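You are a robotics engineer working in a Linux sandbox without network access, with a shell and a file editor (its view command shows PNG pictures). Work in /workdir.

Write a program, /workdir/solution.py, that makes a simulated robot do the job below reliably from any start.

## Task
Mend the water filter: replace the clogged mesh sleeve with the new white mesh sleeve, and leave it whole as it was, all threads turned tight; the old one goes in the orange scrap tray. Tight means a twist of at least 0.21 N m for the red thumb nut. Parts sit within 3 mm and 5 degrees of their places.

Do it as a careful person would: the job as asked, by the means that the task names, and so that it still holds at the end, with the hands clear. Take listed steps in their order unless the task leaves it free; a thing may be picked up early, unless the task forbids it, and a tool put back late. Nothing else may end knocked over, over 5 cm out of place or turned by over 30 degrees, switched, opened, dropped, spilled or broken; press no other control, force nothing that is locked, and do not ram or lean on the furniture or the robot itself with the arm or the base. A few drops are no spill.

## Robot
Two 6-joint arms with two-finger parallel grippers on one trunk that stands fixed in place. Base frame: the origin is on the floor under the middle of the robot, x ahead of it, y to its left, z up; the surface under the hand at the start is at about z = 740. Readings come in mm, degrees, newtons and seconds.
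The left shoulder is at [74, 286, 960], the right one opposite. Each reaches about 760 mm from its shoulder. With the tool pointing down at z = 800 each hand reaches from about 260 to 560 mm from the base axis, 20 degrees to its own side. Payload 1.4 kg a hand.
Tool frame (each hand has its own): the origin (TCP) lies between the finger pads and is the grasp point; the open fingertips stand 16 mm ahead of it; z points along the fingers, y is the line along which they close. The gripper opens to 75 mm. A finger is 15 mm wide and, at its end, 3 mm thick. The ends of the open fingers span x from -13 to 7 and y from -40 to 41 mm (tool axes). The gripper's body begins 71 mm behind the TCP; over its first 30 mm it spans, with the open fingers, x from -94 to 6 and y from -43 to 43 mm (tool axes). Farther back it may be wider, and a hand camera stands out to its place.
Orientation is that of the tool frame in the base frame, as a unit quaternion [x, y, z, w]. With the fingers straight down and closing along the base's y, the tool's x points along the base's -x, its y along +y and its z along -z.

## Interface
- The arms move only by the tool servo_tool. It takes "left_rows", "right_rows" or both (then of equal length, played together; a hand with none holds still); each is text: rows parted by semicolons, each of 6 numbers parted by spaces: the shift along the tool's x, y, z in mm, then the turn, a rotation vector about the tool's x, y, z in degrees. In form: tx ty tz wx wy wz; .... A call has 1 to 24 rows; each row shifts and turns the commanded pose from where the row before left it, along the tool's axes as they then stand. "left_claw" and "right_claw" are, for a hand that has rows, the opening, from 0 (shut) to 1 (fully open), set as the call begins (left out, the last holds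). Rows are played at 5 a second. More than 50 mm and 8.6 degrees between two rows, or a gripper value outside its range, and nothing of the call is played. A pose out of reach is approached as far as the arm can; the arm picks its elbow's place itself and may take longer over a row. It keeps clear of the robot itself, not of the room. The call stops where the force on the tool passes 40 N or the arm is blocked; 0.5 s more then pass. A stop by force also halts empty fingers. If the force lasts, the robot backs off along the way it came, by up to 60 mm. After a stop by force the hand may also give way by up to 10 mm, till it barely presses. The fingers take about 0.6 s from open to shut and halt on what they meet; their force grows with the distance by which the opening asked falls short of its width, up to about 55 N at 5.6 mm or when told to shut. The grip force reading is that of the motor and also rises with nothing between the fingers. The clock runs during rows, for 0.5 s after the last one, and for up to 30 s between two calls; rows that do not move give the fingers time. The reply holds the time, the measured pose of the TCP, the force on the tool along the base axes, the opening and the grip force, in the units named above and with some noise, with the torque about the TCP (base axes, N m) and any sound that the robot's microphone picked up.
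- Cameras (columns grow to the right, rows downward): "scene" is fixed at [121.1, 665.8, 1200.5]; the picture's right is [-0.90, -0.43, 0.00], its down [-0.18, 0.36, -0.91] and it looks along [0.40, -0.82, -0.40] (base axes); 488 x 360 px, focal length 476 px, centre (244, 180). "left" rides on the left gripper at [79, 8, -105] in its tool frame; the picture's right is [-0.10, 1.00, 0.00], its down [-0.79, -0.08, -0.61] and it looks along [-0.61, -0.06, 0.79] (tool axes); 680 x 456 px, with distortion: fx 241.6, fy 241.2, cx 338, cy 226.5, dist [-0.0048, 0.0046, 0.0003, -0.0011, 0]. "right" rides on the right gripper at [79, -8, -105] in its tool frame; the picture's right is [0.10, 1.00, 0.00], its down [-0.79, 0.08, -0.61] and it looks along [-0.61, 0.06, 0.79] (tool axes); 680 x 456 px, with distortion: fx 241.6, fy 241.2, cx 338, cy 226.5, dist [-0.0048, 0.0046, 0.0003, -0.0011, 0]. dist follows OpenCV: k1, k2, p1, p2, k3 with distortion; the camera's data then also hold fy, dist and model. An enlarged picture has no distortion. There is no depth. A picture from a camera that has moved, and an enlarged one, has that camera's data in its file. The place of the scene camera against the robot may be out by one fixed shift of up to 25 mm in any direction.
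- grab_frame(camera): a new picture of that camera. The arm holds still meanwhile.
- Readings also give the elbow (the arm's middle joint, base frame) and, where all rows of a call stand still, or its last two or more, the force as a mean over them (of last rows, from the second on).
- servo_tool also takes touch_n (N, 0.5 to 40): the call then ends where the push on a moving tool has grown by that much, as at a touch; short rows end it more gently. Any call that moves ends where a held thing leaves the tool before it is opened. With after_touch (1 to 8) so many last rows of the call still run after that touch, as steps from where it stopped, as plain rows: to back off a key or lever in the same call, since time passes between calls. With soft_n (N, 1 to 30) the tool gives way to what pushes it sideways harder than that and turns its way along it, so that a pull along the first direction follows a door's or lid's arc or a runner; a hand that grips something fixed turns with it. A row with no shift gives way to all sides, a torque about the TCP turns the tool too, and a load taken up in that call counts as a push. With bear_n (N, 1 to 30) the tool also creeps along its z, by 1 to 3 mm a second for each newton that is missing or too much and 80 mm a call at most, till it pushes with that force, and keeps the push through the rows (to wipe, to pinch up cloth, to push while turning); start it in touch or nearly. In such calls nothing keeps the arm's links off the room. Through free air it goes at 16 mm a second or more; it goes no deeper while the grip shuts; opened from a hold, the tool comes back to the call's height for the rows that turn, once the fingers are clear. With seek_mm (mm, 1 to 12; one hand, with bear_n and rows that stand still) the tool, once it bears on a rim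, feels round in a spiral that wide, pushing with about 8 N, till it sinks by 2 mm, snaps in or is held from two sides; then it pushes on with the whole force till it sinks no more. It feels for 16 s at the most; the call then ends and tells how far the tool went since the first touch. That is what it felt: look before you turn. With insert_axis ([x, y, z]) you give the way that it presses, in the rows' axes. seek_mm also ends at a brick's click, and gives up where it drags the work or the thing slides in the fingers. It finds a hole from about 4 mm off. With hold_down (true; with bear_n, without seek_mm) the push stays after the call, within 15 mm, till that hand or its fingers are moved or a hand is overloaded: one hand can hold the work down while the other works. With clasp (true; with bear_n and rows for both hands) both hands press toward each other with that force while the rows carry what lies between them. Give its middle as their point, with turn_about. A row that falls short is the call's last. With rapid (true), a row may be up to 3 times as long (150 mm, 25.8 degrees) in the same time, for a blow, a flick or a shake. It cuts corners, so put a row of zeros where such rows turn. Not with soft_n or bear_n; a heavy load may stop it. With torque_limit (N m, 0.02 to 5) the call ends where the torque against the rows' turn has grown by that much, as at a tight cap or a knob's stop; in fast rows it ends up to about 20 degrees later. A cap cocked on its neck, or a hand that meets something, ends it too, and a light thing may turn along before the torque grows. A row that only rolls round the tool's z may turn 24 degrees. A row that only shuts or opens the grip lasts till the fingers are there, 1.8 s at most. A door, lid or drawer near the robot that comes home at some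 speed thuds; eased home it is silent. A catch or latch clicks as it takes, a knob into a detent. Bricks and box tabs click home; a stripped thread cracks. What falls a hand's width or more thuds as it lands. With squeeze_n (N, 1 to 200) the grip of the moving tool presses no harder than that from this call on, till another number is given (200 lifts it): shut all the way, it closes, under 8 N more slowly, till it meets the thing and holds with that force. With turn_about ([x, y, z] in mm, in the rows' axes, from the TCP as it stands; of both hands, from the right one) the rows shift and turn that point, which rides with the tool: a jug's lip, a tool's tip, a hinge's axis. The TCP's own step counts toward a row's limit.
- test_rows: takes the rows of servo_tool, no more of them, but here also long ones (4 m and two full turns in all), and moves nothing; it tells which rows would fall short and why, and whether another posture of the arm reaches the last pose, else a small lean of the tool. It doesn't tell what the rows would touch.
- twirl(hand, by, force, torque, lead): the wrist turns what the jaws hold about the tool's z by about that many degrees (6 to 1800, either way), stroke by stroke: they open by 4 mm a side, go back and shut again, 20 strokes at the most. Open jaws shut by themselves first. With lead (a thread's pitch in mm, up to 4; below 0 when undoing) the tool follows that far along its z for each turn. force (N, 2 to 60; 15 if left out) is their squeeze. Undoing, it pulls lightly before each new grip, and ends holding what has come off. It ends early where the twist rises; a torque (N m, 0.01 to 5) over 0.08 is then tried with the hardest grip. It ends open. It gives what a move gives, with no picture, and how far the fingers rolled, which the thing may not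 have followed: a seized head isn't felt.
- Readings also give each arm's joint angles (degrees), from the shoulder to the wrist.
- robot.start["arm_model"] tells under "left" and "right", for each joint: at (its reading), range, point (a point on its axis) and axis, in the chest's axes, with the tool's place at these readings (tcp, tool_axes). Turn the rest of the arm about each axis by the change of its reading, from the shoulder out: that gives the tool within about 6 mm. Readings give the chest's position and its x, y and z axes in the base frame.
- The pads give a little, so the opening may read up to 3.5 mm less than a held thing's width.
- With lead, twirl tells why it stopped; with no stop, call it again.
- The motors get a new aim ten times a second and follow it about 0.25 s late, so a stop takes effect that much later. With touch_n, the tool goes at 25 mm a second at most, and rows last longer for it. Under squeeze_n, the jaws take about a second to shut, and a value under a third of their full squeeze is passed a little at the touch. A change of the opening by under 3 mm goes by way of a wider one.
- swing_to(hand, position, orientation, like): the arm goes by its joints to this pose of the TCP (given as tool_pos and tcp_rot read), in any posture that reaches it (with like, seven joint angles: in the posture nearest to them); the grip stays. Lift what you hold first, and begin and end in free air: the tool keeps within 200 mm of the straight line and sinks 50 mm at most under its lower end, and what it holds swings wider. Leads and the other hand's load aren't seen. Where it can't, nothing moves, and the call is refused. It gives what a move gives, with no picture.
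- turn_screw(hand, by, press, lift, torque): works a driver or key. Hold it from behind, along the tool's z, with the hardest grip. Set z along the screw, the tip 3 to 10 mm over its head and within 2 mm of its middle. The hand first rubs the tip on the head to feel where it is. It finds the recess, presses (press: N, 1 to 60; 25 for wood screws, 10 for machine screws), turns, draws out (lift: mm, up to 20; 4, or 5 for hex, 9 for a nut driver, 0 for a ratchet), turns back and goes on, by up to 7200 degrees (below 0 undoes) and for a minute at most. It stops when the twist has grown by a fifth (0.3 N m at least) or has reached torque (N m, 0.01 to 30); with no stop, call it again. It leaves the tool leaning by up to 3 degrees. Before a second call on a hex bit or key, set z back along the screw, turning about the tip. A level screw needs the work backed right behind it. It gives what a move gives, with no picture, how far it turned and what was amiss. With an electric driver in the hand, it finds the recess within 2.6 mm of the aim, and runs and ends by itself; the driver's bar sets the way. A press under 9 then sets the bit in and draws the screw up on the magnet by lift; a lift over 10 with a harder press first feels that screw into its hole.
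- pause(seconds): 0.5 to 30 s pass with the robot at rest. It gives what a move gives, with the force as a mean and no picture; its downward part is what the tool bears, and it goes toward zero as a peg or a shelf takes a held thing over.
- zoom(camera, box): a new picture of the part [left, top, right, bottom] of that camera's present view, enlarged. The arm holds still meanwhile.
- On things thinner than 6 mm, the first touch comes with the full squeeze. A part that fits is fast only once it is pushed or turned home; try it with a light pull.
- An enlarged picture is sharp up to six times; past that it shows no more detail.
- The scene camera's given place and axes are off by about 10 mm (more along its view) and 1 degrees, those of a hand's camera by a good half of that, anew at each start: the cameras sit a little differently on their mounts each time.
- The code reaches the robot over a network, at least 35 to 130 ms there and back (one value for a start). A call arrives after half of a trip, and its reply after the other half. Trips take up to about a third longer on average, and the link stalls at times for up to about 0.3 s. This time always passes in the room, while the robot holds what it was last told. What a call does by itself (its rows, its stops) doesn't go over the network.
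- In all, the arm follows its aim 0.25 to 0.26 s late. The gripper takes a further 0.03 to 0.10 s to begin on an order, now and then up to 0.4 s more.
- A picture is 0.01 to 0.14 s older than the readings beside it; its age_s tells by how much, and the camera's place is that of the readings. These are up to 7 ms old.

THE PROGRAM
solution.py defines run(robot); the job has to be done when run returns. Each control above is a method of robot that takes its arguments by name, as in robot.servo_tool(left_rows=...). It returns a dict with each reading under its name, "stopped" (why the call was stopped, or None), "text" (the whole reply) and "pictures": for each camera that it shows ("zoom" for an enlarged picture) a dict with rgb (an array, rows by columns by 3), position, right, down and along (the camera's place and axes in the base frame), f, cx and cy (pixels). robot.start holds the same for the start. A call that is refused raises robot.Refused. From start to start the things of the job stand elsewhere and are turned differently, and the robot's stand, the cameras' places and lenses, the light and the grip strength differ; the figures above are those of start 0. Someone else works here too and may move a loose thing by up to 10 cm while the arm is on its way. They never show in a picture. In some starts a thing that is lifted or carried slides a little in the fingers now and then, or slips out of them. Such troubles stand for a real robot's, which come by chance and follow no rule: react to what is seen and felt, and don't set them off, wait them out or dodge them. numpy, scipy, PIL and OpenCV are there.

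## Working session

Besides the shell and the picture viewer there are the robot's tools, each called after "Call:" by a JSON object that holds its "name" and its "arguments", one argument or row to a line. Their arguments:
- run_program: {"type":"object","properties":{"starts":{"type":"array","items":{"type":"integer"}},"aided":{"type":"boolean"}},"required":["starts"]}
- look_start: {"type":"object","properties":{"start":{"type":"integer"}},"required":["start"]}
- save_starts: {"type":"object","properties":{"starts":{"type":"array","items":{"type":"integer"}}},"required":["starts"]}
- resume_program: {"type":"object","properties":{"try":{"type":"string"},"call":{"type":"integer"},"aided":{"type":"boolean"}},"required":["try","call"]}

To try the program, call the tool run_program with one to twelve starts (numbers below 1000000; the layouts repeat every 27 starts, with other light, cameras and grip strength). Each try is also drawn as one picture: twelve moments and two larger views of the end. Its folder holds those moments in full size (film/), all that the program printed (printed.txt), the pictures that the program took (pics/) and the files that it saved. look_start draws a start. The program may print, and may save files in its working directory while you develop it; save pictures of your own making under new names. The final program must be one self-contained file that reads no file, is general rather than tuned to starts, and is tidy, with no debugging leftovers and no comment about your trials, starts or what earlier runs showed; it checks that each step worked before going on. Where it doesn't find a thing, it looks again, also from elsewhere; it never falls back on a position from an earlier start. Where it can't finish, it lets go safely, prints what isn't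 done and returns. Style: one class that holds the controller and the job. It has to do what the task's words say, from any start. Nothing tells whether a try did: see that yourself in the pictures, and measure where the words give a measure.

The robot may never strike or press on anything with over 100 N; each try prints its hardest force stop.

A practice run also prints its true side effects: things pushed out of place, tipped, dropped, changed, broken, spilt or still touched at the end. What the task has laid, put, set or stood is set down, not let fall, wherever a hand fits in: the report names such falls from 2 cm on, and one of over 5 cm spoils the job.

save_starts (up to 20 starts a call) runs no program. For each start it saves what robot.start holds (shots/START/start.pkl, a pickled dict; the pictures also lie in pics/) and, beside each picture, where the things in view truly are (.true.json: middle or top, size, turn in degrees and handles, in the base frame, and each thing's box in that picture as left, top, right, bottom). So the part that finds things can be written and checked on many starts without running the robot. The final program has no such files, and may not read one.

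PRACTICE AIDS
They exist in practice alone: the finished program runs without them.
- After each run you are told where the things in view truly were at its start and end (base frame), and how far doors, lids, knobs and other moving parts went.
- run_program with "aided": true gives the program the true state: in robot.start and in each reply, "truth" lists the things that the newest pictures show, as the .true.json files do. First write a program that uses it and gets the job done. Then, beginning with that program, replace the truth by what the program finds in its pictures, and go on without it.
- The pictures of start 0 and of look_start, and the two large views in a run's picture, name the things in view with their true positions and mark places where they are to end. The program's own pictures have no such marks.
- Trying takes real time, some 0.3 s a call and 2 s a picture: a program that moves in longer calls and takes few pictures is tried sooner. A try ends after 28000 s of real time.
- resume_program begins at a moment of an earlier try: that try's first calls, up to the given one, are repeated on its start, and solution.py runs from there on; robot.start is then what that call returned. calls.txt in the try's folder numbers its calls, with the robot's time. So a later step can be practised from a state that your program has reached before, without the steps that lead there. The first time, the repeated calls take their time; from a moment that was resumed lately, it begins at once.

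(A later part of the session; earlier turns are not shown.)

```bash
cd /workdir; cat dev/sol_dev.py; cat dev/harness.py; cat dev/build.sh; cat dev/t21.py
```

```text
import sys,traceback; sys.path.insert(0,'/workdir/dev')
from harness import *
def run(robot):
    j=begin(robot)
    try: j.mend();j.mark('done')
    except Exception: traceback.print_exc(file=sys.stdout)
    finally: finish(j)
import pickle, sys, os, time, numpy as np, cv2
import job
from job import *
np.set_printoptions(linewidth=200,suppress=True,precision=2)
class Proxy:
    def __init__(s,r,n=0): s.r=r;s.n=n;s.start=r.start;s.Refused=r.Refused;s.truth=r.start.get('truth');s.log=[];s.last=r.start
    def __getattr__(s,name):
        f=getattr(s.r,name)
        def call(**kw):
            s.n+=1;out=f(**kw)
            if name in('zoom','grab_frame'): s.truth=out.get('truth')
            if 'left_tool_pos' in out: s.last=out
            s.log.append((s.n,name,kw,{k:v for k,v in out.items() if k!='pictures'}))
            if out.get('stopped') and 'torque' not in out['stopped']: print('  #%d STOPPED'%s.n,out['stopped'][:110].replace('; the commanded pose is now the measured one',''))
            for l in out.get('text','').split('\n'):
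                if any(w in l for w in('sound','heard','thud','click','crack')): print('  #%d'%s.n,l)
            return out
        return call
    def things(s,*names):
        t=s.truth
        if isinstance(t,dict): t=t.get('things',[])
        return [(x['name'],x.get('centre'),x.get('yaw'),x.get('tilt')) for x in t or [] if not names or any(n in x['name'] for n in names)]
PX=[None]
def draw(view,fit):
    im=view.rgb.copy()
    if hasattr(view,'hidden'):
        c,_=cv2.findContours(view.hidden,cv2.RETR_LIST,cv2.CHAIN_APPROX_SIMPLE);cv2.drawContours(im,c,-1,(90,90,200),1)
    if hasattr(fit,'edges'):
        for u,g,sg in zip(fit.edges.pixels,fit.good,fit.edges.signed):
            cv2.circle(im,tuple((u*16).astype(int)),16,((0,255,0) if sg else (0,255,255)) if g else (255,0,255),-1,cv2.LINE_AA,4)
    cv2.putText(im,'%.2f'%fit.share,(5,450),0,.6,(255,255,0),2)
    return im
_fit=job.fit_edges;CNT={}
def fit_logged(view,*a,**k):
    fit=_fit(view,*a,**k)
    if PX[0] is not None:
        n=getattr(view,'n',PX[0].n);CNT[n]=CNT.get(n,0)+1
        cv2.imwrite('fit_%03d_%d.jpg'%(n,CNT[n]),draw(view,fit)[...,::-1])
    return fit
job.fit_edges=fit_edges=fit_logged
class Dev(Job):
    def look(s,arm,*a,**k):
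        v=Job.look(s,arm,*a,**k);v.n=s.robot.n
        pickle.dump(dict(hand=arm.hand,f=v.f,centre=v.centre,opening=v.opening,camera=v.camera,q=arm.q,sense=arm.sense,errors=arm.errors,mount=true_mount(arm,arm.errors),filter=s.filter,truth=s.robot.truth),open('view_%03d.pkl'%v.n,'wb'));cv2.imwrite('view_%03d.png'%v.n,v.rgb[...,::-1])
        return v
    def fit_body(s,view,solids,T,sigma,slack,others=()):
        f=Job.fit_body(s,view,solids,T,sigma,slack,others)
        name=next((t.name for t in s.things.values() if t.solids is solids),'filter')
        held=name!='filter' and s.things[name].arm is not None
        with open('fits.txt','a') as o: print(getattr(view,'n',0),name+'*'*held,'%.2f'%f.share,'lean %.1f'%lean_of(f.place),'d',(f.place[:3,3]-T[:3,3]).round(1),'at',f.place[:3,3].round(1),'yaw %.1f'%yaw_of(f.place),file=o)
        return f
    def pick(s,t,plan):
        print('#%d pick'%s.robot.n,t.name,plan.arm.hand,'%.2f'%plan.merit,plan.tilt,np.round(plan.yaws),s.place_of(t)[:3,3].round(),file=open('marks.txt','a'));Job.pick(s,t,plan)
    def nut_plan(s,nut):
        p=Job.nut_plan(s,nut);print('#%d'%s.robot.n,nut.name,p.arm.hand,p.tilt,round(p.low),round(p.high),round(p.front),file=open('marks.txt','a'));return p
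    def tighten(s,plan,h):
        n=s.robot.n;out=Job.tighten(s,plan,h)
        print('#%d twists at %.2f'%(n,h),np.array([l[3][plan.arm.hand+'_moment'][2] for l in s.robot.log if l[0]>n+1])[-3:],out[1],file=open('marks.txt','a'));return out
    def sits(s,arm,t):
        ok=Job.sits(s,arm,t);print('#%d'%s.robot.n,t.name,'sits',ok,apply(t.rest,(0,0,t.top))-apply(t.seat,(0,0,t.top)),'lean %.1f yaw %.1f'%(lean_of(t.rest),yaw_of(t.rest)),file=open('marks.txt','a') if ok else sys.stdout);return ok
    def ease_off(s,arm,h):
        if h>0: print('#%d blocked'%s.robot.n,s.held(arm).name,'%.1f'%s.height_of(s.held(arm)))
        Job.ease_off(s,arm,h)
    def wiggle(s,arm):
        t=s.held(arm);h=s.height_of(t);Job.wiggle(s,arm);print('#%d wiggle'%s.robot.n,t.name,'%.1f %.1f'%(h,s.height_of(t)))
    def review(s,arm):
        b={n:t.T[:2,3].copy() for n,t in s.things.items() if t.T is not None};n=s.robot.n
        out=Job.review(s,arm)
        if s.robot.n-n>1: print('#%d review %d calls'%(n,s.robot.n-n),[(k,b[k].round(),s.things[k].T[:2,3].round()) for k in b if np.abs(b[k]-s.things[k].T[:2,3]).max()>.1],file=sys.stdout if out else open('marks.txt','a'))
        return out
    def forget(s,t):
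        s.mark('lost');Job.forget(s,t)
    def persist(s,action,t):
        s.k=getattr(s,'k',-1)+1
        if s.k==0: s.mark('cal')
        s.mark('s%d'%s.k)
        def logged(t):
            try: return action(t)
            except (RuntimeError,s.robot.Refused) as e: print('#%d ERROR'%s.robot.n,e);raise
            except InterruptedError: raise
            except Exception:
                import traceback;traceback.print_exc(file=sys.stdout);raise
        Job.persist(s,logged,t)
    def measure_grasp(s,t):
        g=t.grasp;Job.measure_grasp(s,t);d=apply(t.grasp,(0,0,t.grip))-apply(g,(0,0,t.grip));a=np.arccos(min(t.grasp[:3,2]@g[:3,2],1))/DEG
        if np.linalg.norm(d)>3.5 or a>4: print('#%d SLID'%s.robot.n,t.name,d,'%.1f'%a)
    def mark(s,name):
        if name=='lost': name+=str(s.robot.n)
        print('MARK',name,s.robot.n,'t',s.robot.last['time'],file=open('marks.txt','a'))
        pickle.dump((s.robot.n,{k:v for k,v in vars(s).items() if k!='robot'}),open('mark_%s.pkl'%name,'wb'))
    def show(s,arm,tag=''):
        T=s.tool(arm);off=unstep(inv(forward(arm,arm.want))@forward(arm,arm.q));W=s.tool(arm,arm.want)
        print('#%d'%s.robot.n,tag,arm.hand,'tcp',T[:3,3],'off',T[:3,3]-W[:3,3],off[3:],'lag',arm.order-arm.q,'F',arm.force,'M',arm.moment,'op',arm.opening,s.robot.last[arm.hand+'_finger_force'])
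def begin(robot,cls=Dev,resume=None):
    p=PX[0]=Proxy(robot)
    if resume is None: return cls(p)
    p.n,state=pickle.load(open('/workdir/runs/%s/mark_%s.pkl'%resume,'rb'))
    j=cls.__new__(cls);vars(j).update(state);j.robot=p
    old=j.things;j.things={n:make_thing(n,*part) for n,part in PARTS.items()}
    for n,o in old.items():
        t=j.things[n]
        if hasattr(o,'rest'):
            for k in vars(o):
                if k in('rest','T','arm','grasp','untouched') or not hasattr(t,k): setattr(t,k,getattr(o,k))
        elif o.seat is None: t.rest=None;t.untouched=False;t.T=o.T;t.arm=o.arm;t.grasp=o.grasp
    return j
def finish(j): pickle.dump(j.robot.log,open('log.pkl','wb'))
def load_view(run,n):
    import glob
    d=pickle.load(open('/workdir/runs/%s/view_%03d.pkl'%(run,n),'rb'));v=Bag(**d)
    v.rgb=cv2.imread('/workdir/runs/%s/view_%03d.png'%(run,n))[...,::-1].copy()
    v.smooth=cv2.GaussianBlur(v.rgb.astype('f'),(0,0),.7);v.size=np.array(v.rgb.shape[1::-1]);v.hidden=finger_mask(v,inv(v.mount));v.n=n
    return v
def tile(ims,out='/workdir/dev/m.png',cols=3,scale=1):
    h=max(i.shape[0] for i in ims);w=max(i.shape[1] for i in ims);rows=(len(ims)+cols-1)//cols
    M=np.zeros((h*rows,w*cols,3),'uint8')
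    for k,i in enumerate(ims): M[(k//cols)*h:(k//cols)*h+i.shape[0],(k%cols)*w:(k%cols)*w+i.shape[1]]=i
    cv2.imwrite(out,cv2.resize(M,None,fx=scale,fy=scale,interpolation=cv2.INTER_AREA)[...,::-1])
cd /workdir/src; cat a_geom.py b_vision.py c_model.py d_ctrl.py $(ls e_*.py 2>/dev/null) > /workdir/dev/job.py
import re,glob,pickle,numpy as np,sys
for f in sorted(glob.glob('/workdir/runs/%s*/marks.txt'%sys.argv[1])):
    d=f[:-9];log=pickle.load(open(d+'log.pkl','rb'));m=re.search(r'#(\d+) pick strainer (\w+) \S+ (\S+)',open(f).read())
    if not m: continue
    n,h=int(m[1]),m[2]
    k=next(i for i,l in enumerate(log) if l[0]>n and l[2].get(h+'_claw')==0)
    a,b,c=log[k-1][3],log[k][3],log[k+1][3]
    fit=[l for l in open(d+'fits.txt') if 'strainer*' in l][0]
    print(d[14:-1],h[0],m[3],'dz at grip %.1f'%(b[h+'_tool_pos'][2]-a[h+'_tool_pos'][2]),'op',b[h+'_opening'],c[h+'_opening'],re.search(r'd \[.*?\]',fit)[0])
```

```bash
cd /workdir; bash dev/build.sh; cat src/a_geom.py src/b_vision.py src/c_model.py
```

```text
from contextlib import suppress
from itertools import product
from types import SimpleNamespace as Bag

import cv2
import numpy as np
from scipy.spatial.transform import Rotation

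HANDS = {"left": 1, "right": -1}
TABLE = 740.0
DEG = np.pi / 180


# ---------------------------------------------------------------- poses (mm, degrees)

def pose(shift=(0, 0, 0), turn=(0, 0, 0)):
    """The 4 x 4 pose of a shift and a rotation vector."""
    T = np.eye(4)
    T[:3, :3] = cv2.Rodrigues(np.asarray(turn, float) * DEG)[0]
    T[:3, 3] = shift
    return T


def step(x):
    return pose(x[:3], x[3:])


def unstep(T):
    """Shift and rotation vector of a pose that turns by less than half a turn."""
    axis = np.array([T[2, 1] - T[1, 2], T[0, 2] - T[2, 0], T[1, 0] - T[0, 1]])
    size = np.linalg.norm(axis)
    angle = np.arctan2(size, T[0, 0] + T[1, 1] + T[2, 2] - 1)
    return np.concatenate([T[:3, 3], axis * angle / (DEG * max(size, 1e-12))])


def inv(T):
    out = np.eye(4)
    out[:3, :3] = T[:3, :3].T
    out[:3, 3] = -T[:3, :3].T @ T[:3, 3]
    return out


def apply(T, points):
    return np.asarray(points, float) @ T[:3, :3].T + T[:3, 3]


def frame(axes, origin):
    """The pose with these (nearly orthogonal) axes."""
    u, _, vt = np.linalg.svd(np.transpose(axes))
    T = pose(origin)
    T[:3, :3] = u @ vt
    return T


def from_quaternion(position, quaternion):
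    return pose(position, Rotation.from_quat(quaternion).as_rotvec() / DEG)


def quaternion_of(T):
    return [float(value) for value in Rotation.from_matrix(T[:3, :3]).as_quat()]


def upright(position, yaw=0.0):
    return pose(position, (0, 0, yaw))


def yaw_of(T):
    return np.arctan2(T[1, 0], T[0, 0]) / DEG


def lean_of(T):
    return np.arccos(np.clip(T[2, 2], -1, 1)) / DEG


def wrap(angle, period=360):
    return (angle + period / 2) % period - period / 2


def hand_pose(position, yaw, tilt=0.0):
    """The tool from above, its camera facing along yaw, the fingers leaning that way by tilt."""
    return upright(position, yaw) @ pose(turn=(0, 180 - tilt, 0))


def tilt_of(tool):
    return -np.arcsin(tool[2, 0]) / DEG


def raised(T, height):
    return pose((0, 0, height)) @ T


# ---------------------------------------------------------------- kinematics

def forward(arm, q, jacobian=False):
    """The tool's pose at these joint angles, by the robot's own model."""
    T, axes, points = np.eye(4), [], []
    for point, axis, angle in zip(arm.points, arm.axes, q - arm.home):
        if jacobian:
            axes.append(T[:3, :3] @ axis)
            points.append(apply(T, point))
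        joint = pose(point, axis * angle)
        joint[:3, 3] -= joint[:3, :3] @ point
        T = T @ joint
    T = T @ arm.tool
    if not jacobian:
        return T
    return T, np.vstack([np.cross(axes, T[:3, 3] - points).T * DEG, np.transpose(axes)])


def inverse(arm, goal, q):
    """The joint angles near q that give this pose, or None."""
    q = np.array(q, float)
    for _ in range(25):
        T, J = forward(arm, q, True)
        miss = np.concatenate([goal[:3, 3] - T[:3, 3], unstep(goal @ inv(T))[3:]])
        if np.abs(miss).max() < 1e-3:
            return q
        change = np.linalg.solve(J, miss)
        q += change / max(1, np.abs(change).max() / 25)
        q[2] = max(q[2], 18)
    return None


# ---------------------------------------------------------------- solids and their edges

def tube(colour, radius, low, high, bore=0.0, at=(0, 0), edges="tbs"):
    """An upright cylinder. Edges: top, bottom, sides, and the bore's inner rim."""
    return Bag(round=True, colour=colour, radius=radius, low=low, high=high, bore=bore,
               at=np.array(at, float), edges=edges)


def block(colour, low, high, edges=True):
    return Bag(round=False, colour=colour, low=np.array(low, float), high=np.array(high, float),
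               edges=edges)


def ray_hits(solid, eye, rays):
    """How far along each ray from the eye the solid begins."""
    with np.errstate(all="ignore"):
        if solid.round:
            a, b = (solid.low - eye[2]) / rays[:, 2], (solid.high - eye[2]) / rays[:, 2]
            off = eye[:2] - solid.at
            square, along = (rays[:, :2] ** 2).sum(1), rays[:, :2] @ off

            def crossings(radius):
                root = np.sqrt(along ** 2 - square * (off @ off - radius ** 2))
                return (-along - root) / square, (-along + root) / square

            near, far = crossings(solid.radius)
            near, far = np.maximum(np.minimum(a, b), near), np.minimum(np.maximum(a, b), far)
            if solid.bore:
                a, b = crossings(solid.bore)
                near = np.where((near > a) & (near < b), b, near)
        else:
            a, b = (solid.low - eye) / rays, (solid.high - eye) / rays
            near, far = np.minimum(a, b).max(1), np.maximum(a, b).min(1)
        return np.where((near < far) & (near > 0), near, np.inf)


def line_points(a, b, spacing):
    length = np.linalg.norm(b - a)
    count = max(2, int(length / spacing))
    share = (np.arange(count)[:, None] + 0.5) / count
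    return np.hstack([a + (b - a) * share, np.tile((b - a) / length, (count, 1))])


def ring_points(centre, radius, height, spacing):
    count = max(16, int(2 * np.pi * radius / spacing))
    angle = np.arange(count) * 2 * np.pi / count
    x, y, zero = np.cos(angle), np.sin(angle), np.zeros(count)
    return np.column_stack([centre[0] + radius * x, centre[1] + radius * y, zero + height, -y, x, zero])


def outline(solid, eye, spacing):
    """Points on the solid's edges as seen from the eye, each with its tangent."""
    found = [np.zeros((0, 6))]
    if solid.round:
        for edge, radius, height in (("t", solid.radius, solid.high), ("b", solid.radius, solid.low),
                                     ("i", solid.bore, solid.high)):
            if edge in solid.edges:
                found.append(ring_points(solid.at, radius, height, spacing))
        off = eye[:2] - solid.at
        if "s" in solid.edges and np.linalg.norm(off) > solid.radius:
            spread = np.arccos(solid.radius / np.linalg.norm(off))
            for angle in np.arctan2(off[1], off[0]) + np.array([-spread, spread]):
                xy = solid.at + solid.radius * np.array([np.cos(angle), np.sin(angle)])
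                found.append(line_points(np.append(xy, solid.low), np.append(xy, solid.high), spacing))
    elif solid.edges:
        for corner in np.ndindex(2, 2, 2):
            start = np.where(corner, solid.high, solid.low)
            for axis in np.flatnonzero(np.array(corner) == 0):
                found.append(line_points(start, np.where(np.arange(3) == axis, solid.high, start), spacing))
    return np.vstack(found)


def project(view, points):
    """Pixels of points in the camera's frame."""
    return points[..., :2] / np.maximum(points[..., 2:], 1e-6) * view.f + view.centre


def cast(view, bodies, pixels):
    """Depth and number (-1 for none) of the first solid at each pixel; bodies are (solids, pose)."""
    rays = np.column_stack([(pixels - view.centre) / view.f, np.ones(len(pixels))])
    hits = np.array([ray_hits(solid, inv(T)[:3, 3], rays @ T[:3, :3]) for solids, T in bodies for solid in solids])
    depth = hits.min(0)
    return depth, np.where(np.isfinite(depth), hits.argmin(0), -1)


def edge_pixels(view, T, edges):
    """Pixels and picture normals of edge points, and which of them lie in the picture."""
    points = apply(T, edges[:, :3])
    pixels = project(view, points)
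    along = project(view, apply(T, edges[:, :3] + 0.1 * edges[:, 3:])) - pixels
    normals = along[:, ::-1] * [-1, 1] / np.maximum(np.linalg.norm(along, axis=1), 1e-9)[:, None]
    inside = (points[:, 2] > 20) & (pixels > 4).all(1) & (pixels < view.size - 5).all(1)
    return pixels, normals, inside


def sample(image, pixels):
    maps = np.asarray(pixels, np.float32)
    return cv2.remap(image, maps, None, cv2.INTER_LINEAR, borderMode=cv2.BORDER_REPLICATE)


def solid_edges(view, solids, T, others=()):
    """The visible edges of a body at pose T in the camera, with the change of colour across each."""
    eye = inv(T)[:3, 3]
    spacing = np.clip(5 * np.linalg.norm(eye) / view.f, 0.8, 2.5)
    outlines = [outline(solid, eye, spacing) for solid in solids]
    edges = np.vstack(outlines)
    owner = np.repeat(np.arange(len(solids)), [len(o) for o in outlines])
    pixels, normals, keep = edge_pixels(view, T, edges)
    bodies = [(solids, T), *others]
    depth = apply(T, edges[:, :3])[:, 2]
    before_depth, before = cast(view, bodies, pixels - 2 * normals)
    after_depth, after = cast(view, bodies, pixels + 2 * normals)
    keep &= cast(view, bodies, pixels)[0] > depth - 0.3
    keep &= ((before == owner) | (after == owner)) & (np.minimum(before_depth, after_depth) > depth - 8)
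    keep &= sample(view.hidden, pixels[None])[0] == 0
    colours = np.array([COLOURS[s.colour] for body, _ in bodies for s in body] + [COLOURS["steel"]])
    change = colours[after] - colours[before]
    size = np.linalg.norm(change, axis=1)
    return Bag(points=edges[keep, :3], pixels=pixels[keep], normals=normals[keep], owner=owner[keep],
               change=(change / np.maximum(size, 1e-6)[:, None])[keep], signed=size[keep] > 0.1)


def finger_edges(view, T):
    """The outline of both black fingers, for the tool at pose T in the camera."""
    edges = []
    for side in (1, -1):
        corners = (FINGER + [0, view.opening / 2, 0]) * [1, side, 1]
        edges += [line_points(a, b, 0.8)[1:-1] * [1, 1, 1, side, side, side] for a, b in zip(corners, corners[1:])]
    edges = np.vstack(edges)
    pixels, normals, keep = edge_pixels(view, T, edges)
    return Bag(points=edges[keep, :3], pixels=pixels[keep], normals=normals[keep], owner=np.zeros(keep.sum(), int),
               change=np.tile([1.0, 0, 0], (keep.sum(), 1)), signed=np.ones(keep.sum(), bool))


def finger_mask(view, T):
    """Where the fingers and the gripper hide the picture."""
    mask = np.zeros(view.rgb.shape[:2], np.uint8)
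    shapes = [GRIPPER] + [(np.vstack([FINGER, FINGER_ROOT]) + [0, view.opening / 2, 0]) * [1, side, 1]
                          for side in (1, -1)]
    for corners in shapes:
        cv2.fillPoly(mask, [np.round(project(view, apply(T, corners))).astype(np.int32)], 255)
    return cv2.dilate(mask, np.ones((3, 3), np.uint8), iterations=2 + int(view.f / 200))


# ---------------------------------------------------------------- fitting edges to a picture

def tints(rgb):
    """Brightness, redness and yellowness, on a scale that doesn't depend on the light."""
    return np.log(rgb + 25) @ np.array([[1 / 3, 1, 0.5], [1 / 3, -1, 0.5], [1 / 3, 0, -1]], np.float32)


def edge_response(view, edges, reach, run=1):
    """The picture across each edge, up to reach pixels either way, and how edge-like each place is over a run of points."""
    across = edges.pixels[:, None] + edges.normals[:, None] * np.arange(-reach - 1, reach + 2)[None, :, None]
    along = edges.normals[:, None, ::-1] * [1.5, -1.5]
    profile = sum(sample(view.smooth, across + k * along) for k in (-1, 0, 1)) / 3
    tint = tints(profile)
    rise = cv2.blur(tint[:, 2:] - tint[:, :-2], (1, run))
    response = np.where(edges.signed[:, None], (rise * edges.change[:, None]).sum(2), np.abs(rise[..., 0]))
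    return profile[:, 2:] - profile[:, :-2], response


def match_edges(view, edges, reach):
    """For each edge point, the distance along its normal to the picture's edge, and that edge's strength."""
    slope, response = edge_response(view, edges, reach + 3)
    middle, offsets = response[:, 3:-3], np.arange(-reach, reach + 1)
    peak = (middle >= response[:, 2:-4]) & (middle >= response[:, 4:-2])
    score = peak * np.sqrt(np.maximum(middle, 0)) * np.exp(-0.5 * (offsets / (0.8 * reach)) ** 2)
    row, best = np.arange(len(score)), score.argmax(1) + 3
    strength = np.where(score.max(1) > 0, response[row, best], 0)
    steep = (slope * slope[row, best][:, None]).sum(2)
    best = best + np.argmax([steep[row, best + k] for k in range(-2, 3)], 0) - 2
    a, b, c = (steep[row, best + k] for k in (-1, 0, 1))
    return best - reach - 3 + np.clip(0.5 * (a - c) / np.minimum(a - 2 * b + c, -1e-9), -0.5, 0.5), strength


def best_shift(view, edges, reach):
    """The shift of all edges in the picture, up to reach pixels, at which they match best."""
    span = int(1.5 * reach) + 3
    response = np.clip(edge_response(view, edges, span, 5)[1], -0.05, 0.15) * np.where(edges.signed, 1, 0.5)[:, None]
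    response = cv2.GaussianBlur(response.astype(np.float32), (9, 1), 2)
    grid = np.arange(-reach, reach + 1, 2.0)
    shifts = np.stack(np.meshgrid(grid, grid), -1).reshape(-1, 2)
    columns = np.round(shifts @ edges.normals.T + span).astype(int)
    return shifts[response[np.arange(len(response)), columns].sum(1).argmax()]


def fit_edges(view, edges_at, T, sigma, slack, noise=2.0):
    """Refines the pose T of a body in the camera until its edges lie on the picture's.

    sigma is the doubt about T along and about the body's axes, slack how far off (mm) it may be in the picture.
    """
    prior, stiffness, failed = T, np.diag(1 / np.square(sigma)), Bag(T=T, share=0.0, score=0.0)
    edges = edges_at(T)
    if len(edges.points) < 12:
        return failed
    scale = view.f / apply(T, edges.points)[:, 2].mean()
    if slack * scale > 8:
        T = pose(np.append(best_shift(view, edges, int(min(slack * scale, 110))) / scale, 0)) @ T
    for reach in (20, 14, 10, 7, 5, 3, 3)[0 if slack > 12 else 2:]:
        edges = edges_at(T)
        if len(edges.points) < 12:
            return failed
        distance, strength = match_edges(view, edges, reach)
        found = edges.pixels + edges.normals * distance[:, None]
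        trust = np.clip(strength / 0.15, 0, 1) * (strength > 0.03) * np.where(edges.signed, 1, 0.4) / noise ** 2
        for turn in range(4):
            points = apply(T, edges.points)
            miss = ((found - project(view, points)) * edges.normals).sum(1)
            pull = np.column_stack([edges.normals, -(edges.normals * points[:, :2]).sum(1) / points[:, 2]])
            pull = (pull * view.f / points[:, 2:]) @ T[:3, :3]
            J = np.hstack([pull, np.cross(edges.points, pull) * DEG])
            weight = trust / (1 + (miss / max(reach / (2 + turn), 0.8)) ** 2) ** 2
            info, force = J.T @ (J * weight[:, None]), J.T @ (weight * miss)
            change = np.linalg.solve(info + stiffness, force - stiffness @ unstep(inv(prior) @ T))
            T = T @ step(change)
    good = (np.abs(miss) < max(1.5, 0.35 * scale)) & (strength > 0.04)
    share = good[edges.signed].mean() if edges.signed.sum() >= 12 else 0.0
    return Bag(T=T, share=share, score=share + good.mean(), info=info, force=force - info @ change, edges=edges, good=good, found=found)


def top_view(view, height, low, high):
    """The picture laid on the plane at this height, one pixel a mm from low to high (x, y), and what of it was seen."""
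    x, y = np.meshgrid(np.arange(low[0], high[0]), np.arange(low[1], high[1]), indexing="ij")
    points = apply(inv(view.camera), np.stack([x, y, np.full(x.shape, height)], -1))
    pixels = project(view, points)
    seen = (points[..., 2] > 30) & (pixels > 0).all(2) & (pixels < view.size - 1).all(2)
    return tints(sample(view.smooth, pixels)), seen & (sample(view.hidden, pixels) == 0)


def disc_score(tint, seen, colour, inner, outer):
    """At each place of a top view, how well the circle of radius inner has this colour against that of radius outer."""
    level = np.where(seen, tint @ (np.array(COLOURS[colour]) / np.linalg.norm(COLOURS[colour])), np.nan)
    pad = int(max(inner, outer)) + 1
    level = np.pad(level.astype(np.float32), pad, constant_values=np.nan)
    total = 0
    for angle in np.arange(24) * np.pi / 12:
        a, b = (pad + np.round(r * np.array([np.cos(angle), np.sin(angle)])).astype(int) for r in (inner, outer))
        rise = level[a[0]:, a[1]:][:seen.shape[0], :seen.shape[1]] - level[b[0]:, b[1]:][:seen.shape[0], :seen.shape[1]]
        total = total + np.clip(np.nan_to_num(rise) / (0.4 * np.linalg.norm(COLOURS[colour])), -1, 1)
    return total / 24


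def peaks(score, least, count):
    """The best places of a score map, at least 15 pixels apart."""
    score = cv2.GaussianBlur(score.astype(np.float32), (0, 0), 1.0)
    places = np.argwhere((score >= cv2.dilate(score, np.ones((31, 31), np.uint8))) & (score > least))
    return places[np.argsort(-score[tuple(places.T)])][:count]


def mark(colour, height, on, offs, y=0.0):
    """A level disc or ring on a part: its colour and place, a radius on it and radii off it."""
    return Bag(colour=colour, height=height, on=on, offs=offs, y=y)


def likely_places(view, marks, slack=1, floor=TABLE, count=4):
    """The upright poses on this floor at which a picture best shows these marks."""
    maps = []
    for m in marks:
        tint, seen = top_view(view, floor + m.height, *AREA)
        score = np.mean([disc_score(tint, seen, m.colour, m.on, off) for off in m.offs], 0).astype(np.float32)
        score = cv2.GaussianBlur(np.maximum(score, 0) ** 2, (0, 0), 1.0)
        maps.append(0.2 * score + 0.8 * cv2.GaussianBlur(cv2.dilate(score, np.ones((slack, slack), np.uint8)), (0, 0), 2))
    yaws = np.arange(-90, 90, 4) if any(m.y for m in marks) else np.zeros(1)
    scores = np.array([np.mean([np.roll(score, np.round(m.y * np.array([np.sin(a), -np.cos(a)])).astype(int), (0, 1))
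                                for m, score in zip(marks, maps)], 0) for a in yaws * DEG])
    return [upright((*(cell + AREA[0]), floor), yaws[scores[:, cell[0], cell[1]].argmax()])
            for cell in peaks(scores.max(0), 0.09, count)]


# ---------------------------------------------------------------- the robot and the parts

JOINTS = [0, 1, 3, 4, 5, 6]
CHEST = np.array([0.0, 0.0, 960.0])
PIVOT = pose((400, 0, TABLE))
LAG = np.array([0.2, 0.95, 0.65, 0.7, 0.45, 0.35])
SAG = np.array([0.0, 0.0, -0.28, 0.25, 0.0, 0.0])
BACKLASH = np.array([-0.13, 0.0, 0.0, 0.0, 0.0, -0.07])
DOUBT = np.array([15, 15, 3, 0.3, 0.3, 3] + [1.5, 1.5, 1.5, 4, 4, 4] + [6, 6, 6, 0.7, 0.7, 0.7])
STRAY = np.diag(np.square([0.3, 0.3, 0.3, 0.1, 0.1, 0.1]))
FULL_OPENING = 75.0

FINGER = np.array([[6.57, 14.74, -30], [6.45, 7.55, -12.69], [5.6, 3.01, 15.5], [5.6, 0.16, 15.7],
                   [-7.7, -0.33, 12.23], [-39.85, 1.37, -25]])
FINGER_ROOT = np.array([[-90, 0, -70], [7, 0, -70], [7, 36, -70], [7, 30, -48]])
GRIPPER = np.array([[7, -60, -62], [7, 60, -62], [-94, 60, -62], [-94, -60, -62]])
FINGER_SLICES = [(15, -8, 3), (0, -18, 6), (-13, -30, 8), (-30, -45, 14), (-48, -68, 28)]
SLAB = [block("black", (-110, -430, 810), (168, 430, 895))]
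AREA = np.array([[150, -420], [660, 420]])

COLOURS = {"steel": (0, 0, 0), "black": (-1, 0, 0), "red": (-0.3, 1.4, 0.7), "brass": (-0.3, 0.25, 1),
           "blue": (-0.5, -0.6, -1.2), "white": (0.6, 0, 0), "mesh": (-0.3, 0, 0), "grime": (-0.7, 0.2, 0.4),
           "tan": (-0.2, 0.25, 0.6), "orange": (0, 0.55, 0.85)}

STUDS = (-70.0, 70.0)
BODY = [block("steel", (-54.3, -93.4, 0), (54.3, 93.4, 12)), tube("brass", 35.9, 12, 54.7, bore=26.1, edges="tbsi")]
BODY += [block("brass", (x, -14, 18), (x + 36, 14, 46), edges=False) for x in (-62, 26)]
BODY += [tube("brass", 11.85, 12, 54.6, at=(0, y)) for y in STUDS]
BODY += [tube("steel", 4, 54.6, 82, at=(0, y), edges="s") for y in STUDS]


def sleeve(colour, rim, mesh, edges):
    solids = [tube(rim, 22.9, 62, 72, bore=18.9, edges="tsi"), tube(mesh, 22, 10, 62, bore=19.5, edges=edges),
              tube(rim, 22.9, 0, 10, bore=18.9, edges="bs")]
    return dict(solids=solids, marks=[mark(colour, 72, 21, [15, 26])], width=45.8, top=72, grip=62, depth=2,
                gates=[39], play=2.2)


# A part is held at the height grip, that far (depth) ahead of the TCP. On its way down to its seat
# it has to pass something narrow at each of the heights in gates. It may end off centre by play.
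COVER = dict(solids=[tube("black", 29.3, 0.7, 53.2), block("black", (-13.85, -84.8, 0.7), (13.85, 84.8, 9))],
             marks=[mark("black", 53, 22, [36])] + [mark("black", 9, 9, [19], y) for y in STUDS],
             width=58.8, top=53, grip=34, depth=2, gates=[47, 27], play=2.5)
NUT = dict(solids=[tube("red", 14.77, 6.7, 17.6, bore=3.9, edges="tbsi"), tube("red", 7, 0, 6.7, edges="")],
           marks=[mark("red", 18, 8, [21])], width=29.3, top=18, grip=13, depth=9, gates=[18], play=2.5)
STRAINER = dict(solids=[tube("blue", 22.24, 30.2, 43.6, bore=13.9, edges="tbsi"), tube("blue", 17.6, 0, 30.2, bore=14, edges="")],
                marks=[mark("blue", 43.6, 18, [28])], width=44.5, top=44, grip=39, depth=12, gates=[30], play=2.2)
TRAY = dict(solids=[block("orange", (-60, -75, 0), (60, 75, 4))]
            + [block("orange", (x, -75, 0), (x + 4, 75, 30)) for x in (-60, 56)]
            + [block("orange", (-60, y, 0), (60, y + 4, 30)) for y in (-75, 71)])
PARTS = {"right nut": (NUT, (0, STUDS[0], 64)), "left nut": (NUT, (0, STUDS[1], 64)), "cover": (COVER, (0, 0, 55)),
         "strainer": (STRAINER, (0, 0, 58)), "old sleeve": (sleeve("tan", "tan", "grime", "bs"), (0, 0, 16)),
         "new sleeve": (sleeve("white", "steel", "mesh", "b"), (0, 0, 16)), "tray": (TRAY, (0, 0, 0))}
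BODY_MARKS = [mark("brass", 55, 31, [42])] + [mark("brass", 55, 8, [18], y) for y in STUDS]
PITCH = 1.25
NUT_TILTS = (15, 22, 29, 35)
TILTS = (15, 25, 3, 35, -10, -25)
FEELERS = [(0, 0), (0, 0), (-1.3, 0), (1.3, 0), (0, 1.3), (0, -1.3)]
OUTLOOKS = [(x, y) for x in (250, 350, 450) for y in (-230, -70, 70, 230)]
SURE = 0.55
THREAD = 7.6
TIGHT = 0.42
```

```bash
cd /workdir; cat src/d_ctrl.py
```

```text
def eased(rows):
    """Shares of a way, for about so many rows at full pace, with a gentle end."""
    count = int(1.5 * rows) + 1
    return np.sin(np.arange(1, count + 1) / count * np.pi / 2)


def moved(solids, shift):
    """The same solids, shifted."""
    out = [Bag(**vars(solid)) for solid in solids]
    for solid in out:
        if solid.round:
            solid.at, solid.low, solid.high = solid.at + shift[:2], solid.low + shift[2], solid.high + shift[2]
        else:
            solid.low, solid.high = solid.low + shift, solid.high + shift
    return out


def skin_of(solids):
    """Points on the rims of the tubes and all over the blocks."""
    points = []
    for s in solids:
        if s.round:
            points += [ring_points(s.at, s.radius, z, 1e3)[:, :3] for z in (s.low, s.high)]
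        else:
            points.append(list(product(*(np.linspace(a, b, 2 + int((b - a) / 15)) for a, b in zip(s.low, s.high)))))
    return np.vstack(points)


def distance_to(bodies, points):
    """How near any of the points comes to any of the bodies (solids, pose); below 0 if inside."""
    nearest = np.inf
    for solids, T in bodies:
        local = apply(inv(T), points)
        for s in solids:
            if s.round:
                gaps = np.column_stack([np.linalg.norm(local[:, :2] - s.at, axis=1) - s.radius,
                                        np.maximum(s.low - local[:, 2], local[:, 2] - s.high)])
            else:
                gaps = np.maximum(s.low - local, local - s.high)
            nearest = min(nearest, (np.linalg.norm(np.maximum(gaps, 0), axis=1) + np.minimum(gaps.max(1), 0)).min())
    return nearest


def hand_points(opening):
    """Points on the outside of the fingers, the gripper and its camera, in the tool's frame."""
    points = [[x, side * (opening / 2 + y), z] for z, back, thick in FINGER_SLICES for side in (1, -1)
              for x in np.linspace(back, 7, 4) for y in (0, thick)]
    points += [[x, y, z] for x in (-94, -60, -25, 8) for y in (-50, -17, 17, 50) for z in (-66, -105)]
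    points += [[x, y, z] for x in (35, 66, 110) for y in (-24, 0, 24) for z in (-95, -140)]
    return np.array(points, float)


def bare_table(view):
    """Which cells of the work area show smooth, bare steel."""
    tint, seen = top_view(view, TABLE, *AREA)
    tint = cv2.GaussianBlur(tint, (0, 0), 1.5)
    rough = np.linalg.norm(np.dstack([cv2.Sobel(tint, -1, 1, 0), cv2.Sobel(tint, -1, 0, 1)]), axis=2) / 8
    smooth = seen & (rough < 0.02)
    middle = np.s_[60:380, 170:-170]
    if smooth[middle].sum() < 2000:
        return np.zeros_like(smooth)
    off = tint - np.median(tint[middle][smooth[middle]], 0)
    return smooth & (off[..., 0] > -0.6) & (np.abs(off[..., 1:]).max(2) < 0.14)


def tray_place(view):
    """Where a picture shows the orange tray, or None."""
    levels = []
    for height in (4, 30):
        tint, seen = top_view(view, TABLE + height, *AREA)
        red, yellow = tint[..., 1], tint[..., 2]
        levels.append(np.where((red > 0.33) & (yellow > 0.45) & (red < 0.95 * yellow), 1.0, -1.0) * seen)
    level = cv2.resize(np.min(levels, 0), None, fx=0.5, fy=0.5, interpolation=cv2.INTER_AREA).astype(np.float32)
    cells = np.dstack([*np.mgrid[-100:101:2, -100:101:2], np.zeros((101, 101))])
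    best = (0.3, None)
    for yaw in range(-90, 90, 6):
        inside = (np.abs(apply(upright((0, 0, 0), -yaw), cells)[..., :2]) < TRAY["solids"][0].high[:2]).all(2)
        score = cv2.filter2D(level, -1, (inside / inside.sum()).astype(np.float32), borderType=cv2.BORDER_CONSTANT)
        if score.max() > best[0]:
            middle = np.argwhere(score > score.max() - 0.01).mean(0)
            best = (score.max(), upright((*(2 * middle + AREA[0]), TABLE), yaw))
    return best[1]


def make_thing(name, kind, seat):
    """A part is in the hand of arm (at grasp), on the filter (at rest) or on the table (at T)."""
    fitted = name not in ("new sleeve", "tray")
    return Bag(name=name, **kind, round=all(s.round for s in kind["solids"]), seat=pose(seat), untouched=fitted,
               handled=fitted, rest=pose(seat) if fitted else None, T=None, arm=None, grasp=None, reserved=None,
               last_seen=PIVOT[:2, 3])


def true_tool(arm, q, sense, errors):
    """Where the tool really is at these joint readings, given the arm's errors (stand, joints, camera)."""
    return PIVOT @ step(errors[:6]) @ inv(PIVOT) @ forward(arm, q + errors[6:12] + BACKLASH * sense)


def true_mount(arm, errors):
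    return step(errors[12:]) @ arm.mount


def calibrate(arm):
    """Fits the arm's errors to all that its camera has seen of its own fingers and of the filter."""
    def misses(errors):
        back = inv(true_mount(arm, errors))
        return np.array([unstep(s.back @ back @ (np.eye(4) if s.target is None else
                                                 inv(true_tool(arm, s.q, s.sense, errors)) @ s.target))
                         for s in arm.sightings])

    for turn in range(4):
        miss = misses(arm.errors)
        slopes = np.stack([(misses(arm.errors + 0.01 * e) - miss) / 0.01 for e in np.eye(18)], -1)
        info, force = np.diag(DOUBT ** -2.0), -arm.errors / DOUBT ** 2
        for s, m, J in zip(arm.sightings, miss, slopes):
            weight = 1 / (1 + m @ s.info @ m / 60) if turn > 1 else 1
            info, force = info + weight * J.T @ s.info @ J, force + weight * J.T @ (s.force - s.info @ m)
        arm.errors = arm.errors + np.linalg.solve(info, force)


class Job:
    def __init__(self, robot):
        self.robot = robot
        self.arms = {hand: self.make_arm(hand) for hand in HANDS}
        self.filter = None
        self.bare = np.zeros(AREA[1] - AREA[0], bool)
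        self.things = {name: make_thing(name, *part) for name, part in PARTS.items()}

    def make_arm(self, hand):
        start = self.robot.start
        model, picture = start["arm_model"][hand], start["pictures"][hand]
        home, limits, points, axes = (np.array(model[key], float)[JOINTS] for key in ("at", "range", "point", "axis"))
        reading = from_quaternion(start[hand + "_tool_pos"], start[hand + "_tcp_rot"])
        camera = frame([picture["right"], picture["down"], picture["along"]], picture["position"])
        arm = Bag(hand=hand, home=home, limits=limits, points=points + CHEST,
                  axes=axes / np.linalg.norm(axes, axis=1)[:, None],
                  tool=frame(model["tool_axes"], model["tcp"] + CHEST), mount=inv(reading) @ camera,
                  lens=Bag(f=picture["f"], centre=np.array([picture["cx"], picture["cy"]])),
                  frame_size=np.array(picture["rgb"].shape[1::-1]), errors=np.zeros(18), sightings=[],
                  barred=[], sense=np.zeros(6), parked=False, adrift=False, opening=start[hand + "_opening"], aim=reading)
        arm.q = inverse(arm, reading, home)
        arm.want, arm.order = arm.q.copy(), arm.q.copy()
        return arm

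    # ------------------------------------------------------------ moving

    def note(self, mover, reply):
        """Takes in the readings after a move of this arm; tells whether it went through.

        Here and below, an InterruptedError names a thing that is no longer where it was.
        """
        for hand, arm in self.arms.items():
            rough = np.array(reply[hand + "_joint angles"])[JOINTS]
            q = inverse(arm, from_quaternion(reply[hand + "_tool_pos"], reply[hand + "_tcp_rot"]), rough)
            q = rough if q is None else q
            travel = q - arm.q
            arm.sense = np.clip(arm.sense + np.sign(travel) * np.maximum(np.abs(travel) - 0.04, 0) / 0.13, -1, 1)
            arm.q, arm.opening = q, reply[hand + "_opening"]
            arm.force, arm.moment = np.array(reply[hand + "_force"]), np.array(reply[hand + "_moment"])
        stopped = bool(reply["stopped"]) or "out of reach" in reply["text"]
        if stopped:
            self.halt(mover)
        for thing in self.things.values():
            if thing.arm and not self.holds(thing.arm, thing):
                raise InterruptedError(thing.name)
        return not stopped

    def halt(self, arm):
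        arm.want, arm.order, arm.aim, arm.adrift = arm.q, arm.q, forward(arm, arm.q), True

    def tool(self, arm, q=None):
        return true_tool(arm, arm.q if q is None else q, arm.sense, arm.errors)

    def solve(self, arm, goal, near=None):
        """The joint readings at which the tool really is at the goal, or None if that is out of reach."""
        goal = PIVOT @ inv(step(arm.errors[:6])) @ inv(PIVOT) @ goal
        if near is None:
            towards = goal[:2, 3] - arm.points[0, :2]
            heading = np.arctan2(towards[1], towards[0]) / DEG
            turn = wrap(heading - yaw_of(goal) + 180)
            near = np.array([heading, 30, 70, 80, 90, turn]) * [arm.axes[0, 2], 1, 1, 1, 1, arm.axes[0, 2]]
        offset = arm.errors[6:12] + BACKLASH * arm.sense
        q = inverse(arm, goal, near + offset)
        return None if q is None else q - offset

    def reach(self, arm, goal, near=None):
        q = self.solve(arm, goal, near)
        if q is None:
            raise RuntimeError("a pose is out of the %s arm's reach" % arm.hand)
        return q

    def room(self, arm, q):
        """By how many degrees the joints stay clear of their limits and of a stretched elbow."""
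        if q is None:
            return -90.0
        return min((q - arm.limits[:, 0]).min(), (arm.limits[:, 1] - q).min(), q[2] - 28)

    def send(self, arm, orders, opening=None, **options):
        """Plays a list of joint orders as rows."""
        rows, longest = [], 3 if options.get("rapid") else 1
        for order in np.clip(orders, arm.limits[:, 0] + 0.4, arm.limits[:, 1] - 0.4):
            whole = unstep(inv(arm.aim) @ forward(arm, order))
            count = int(max(np.linalg.norm(whole[:3]) / 46, np.linalg.norm(whole[3:]) / 8.2) / longest) + 1
            for share in np.arange(1, count + 1) / count:
                row = np.round(unstep(inv(arm.aim) @ forward(arm, arm.order + share * (order - arm.order))), 3)
                rows.append(" ".join("%.3f" % value for value in row))
                arm.aim = arm.aim @ step(row)
            arm.order = order
        if opening is not None:
            options[arm.hand + "_claw"] = float(np.clip(opening / FULL_OPENING, 0, 1))
        try:
            return all(self.note(arm, self.robot.servo_tool(**{arm.hand + "_rows": ";".join(rows[k:k + 24])}, **options))
                       for k in range(0, len(rows), 24))
        except (InterruptedError, self.robot.Refused):
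            self.halt(arm)
            raise

    def anchor(self, arm):
        """Gives the robot the commanded pose anew; rows only add up, so it drifts, and a stop leaves it uncertain."""
        arm.adrift = False
        with suppress(self.robot.Refused):
            self.note(arm, self.robot.swing_to(hand=arm.hand, position=list(arm.aim[:3, 3]),
                                               orientation=quaternion_of(arm.aim), like=list(np.insert(arm.order, 2, 0))))

    def follow(self, arm, path, rest=1, **options):
        """Moves through a list of joint angles, each joint's order leading by what its friction holds back."""
        orders, lead = [], arm.order - arm.want
        for q in path:
            lead = np.clip(lead + 2.5 * (q - arm.want), SAG - LAG, SAG + LAG)
            arm.want = q
            orders.append(q + lead)
        return self.send(arm, orders + orders[-1:] * rest, **options)

    def line(self, arm, q, goal, pace):
        """Joint angles from q straight to the goal, about pace mm apart and closer at the end."""
        start, path = self.tool(arm, q), []
        whole = unstep(inv(start) @ goal)
        for share in eased(max(np.linalg.norm(whole[:3]), 4 * np.linalg.norm(whole[3:])) / pace):
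            q = self.reach(arm, start @ step(share * whole), q)
            path.append(q)
        return path

    def glide(self, arm, goal, pace=15.0, **options):
        return self.follow(arm, self.line(arm, arm.want, goal, pace), **options)

    def lift(self, arm, height, pace=15.0, **options):
        return self.glide(arm, raised(self.tool(arm, arm.want), height), pace, **options)

    def swing(self, arm, q, **options):
        """Moves joint by joint to these angles; for ways through free air."""
        start = arm.want
        way = np.linalg.norm(forward(arm, q)[:3, 3] - forward(arm, start)[:3, 3])
        shares = eased(max(way / 40, np.abs(q - start).max() / 8))
        return self.follow(arm, [start + share * (q - start) for share in shares], **options)

    def vantage(self, arm, position, yaw, least_tilt=0):
        """Joint angles for a look from this place, the hand leaning as far as its reach calls for; or None."""
        for tilt in range(least_tilt, 36, 7):
            q = self.solve(arm, hand_pose(position, yaw, tilt))
            if self.room(arm, q) > 2:
                return q
        return None

    def aim(self, arm, goal, points=((0, 0, 0),), tolerance=1.0, rise=10.0):
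        """Comes down onto the goal, and again with a corrected aim until these points of the tool are on it.

        The joints stick and jump in small moves, but a longer move repeats well.
        """
        shift = np.zeros(6)
        for _ in range(4):
            target = pose(goal[:3, 3]) @ step(shift) @ pose(-goal[:3, 3]) @ goal
            path = self.line(arm, arm.want, raised(target, rise), 15)
            self.follow(arm, path + self.line(arm, path[-1], target, 4))
            miss = apply(goal, points) - apply(self.tool(arm), points)
            if np.linalg.norm(miss[:, :2], axis=1).max() < tolerance and abs(miss[:, 2].mean()) < 2.5:
                return
            shift[:3] += 0.6 * miss.mean(0)
            shift[5] += 0.6 * wrap(yaw_of(goal) - yaw_of(self.tool(arm))) * (len(points) > 1)

    def grip(self, arm, opening, **options):
        rows = 2 + int(abs(opening - arm.opening) / 25)
        return self.send(arm, [arm.order] * rows, opening, **options)

    # ------------------------------------------------------------ looking

    def camera(self, arm):
        return self.tool(arm) @ true_mount(arm, arm.errors)

    def look(self, arm, points=None, margin=12):
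        """A picture by this hand's camera, enlarged to these points with a margin in mm."""
        low, high = np.zeros(2), arm.frame_size
        if points is not None:
            local = apply(inv(self.camera(arm)), points)
            pixels = np.clip(project(arm.lens, local), 0, arm.frame_size)
            pad = margin * arm.lens.f / max(local[:, 2].mean(), 50)
            middle = (pixels.min(0) + pixels.max(0)) / 2
            half = np.maximum(np.ptp(pixels, axis=0) / 2 + pad, arm.frame_size / 11)
            half = np.minimum((half / arm.frame_size).max(), 0.5) * arm.frame_size
            middle = np.clip(middle, half, arm.frame_size - half)
            low, high = middle - half, middle + half
        picture = self.robot.zoom(camera=arm.hand, box=[int(round(v)) for v in (*low, *high)])["pictures"]["zoom"]
        view = Bag(rgb=picture["rgb"], smooth=cv2.GaussianBlur(picture["rgb"].astype(np.float32), (0, 0), 0.7),
                   f=picture["f"], centre=np.array([picture["cx"], picture["cy"]]) - 0.5,
                   size=np.array(picture["rgb"].shape[1::-1]), opening=arm.opening, camera=self.camera(arm))
        view.hidden = finger_mask(view, inv(true_mount(arm, arm.errors)))
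        return view

    def learn(self, arm, fit, target):
        """Adds a fitted pose, of the filter or (without a target) of the fingers, to the arm's calibration."""
        soften = np.linalg.inv(np.eye(6) + fit.info @ STRAY * (0.05 if target is None else 1))
        arm.sightings.append(Bag(back=inv(fit.T), info=soften @ fit.info, force=soften @ fit.force,
                                 target=target, q=arm.q, sense=arm.sense))
        calibrate(arm)
```

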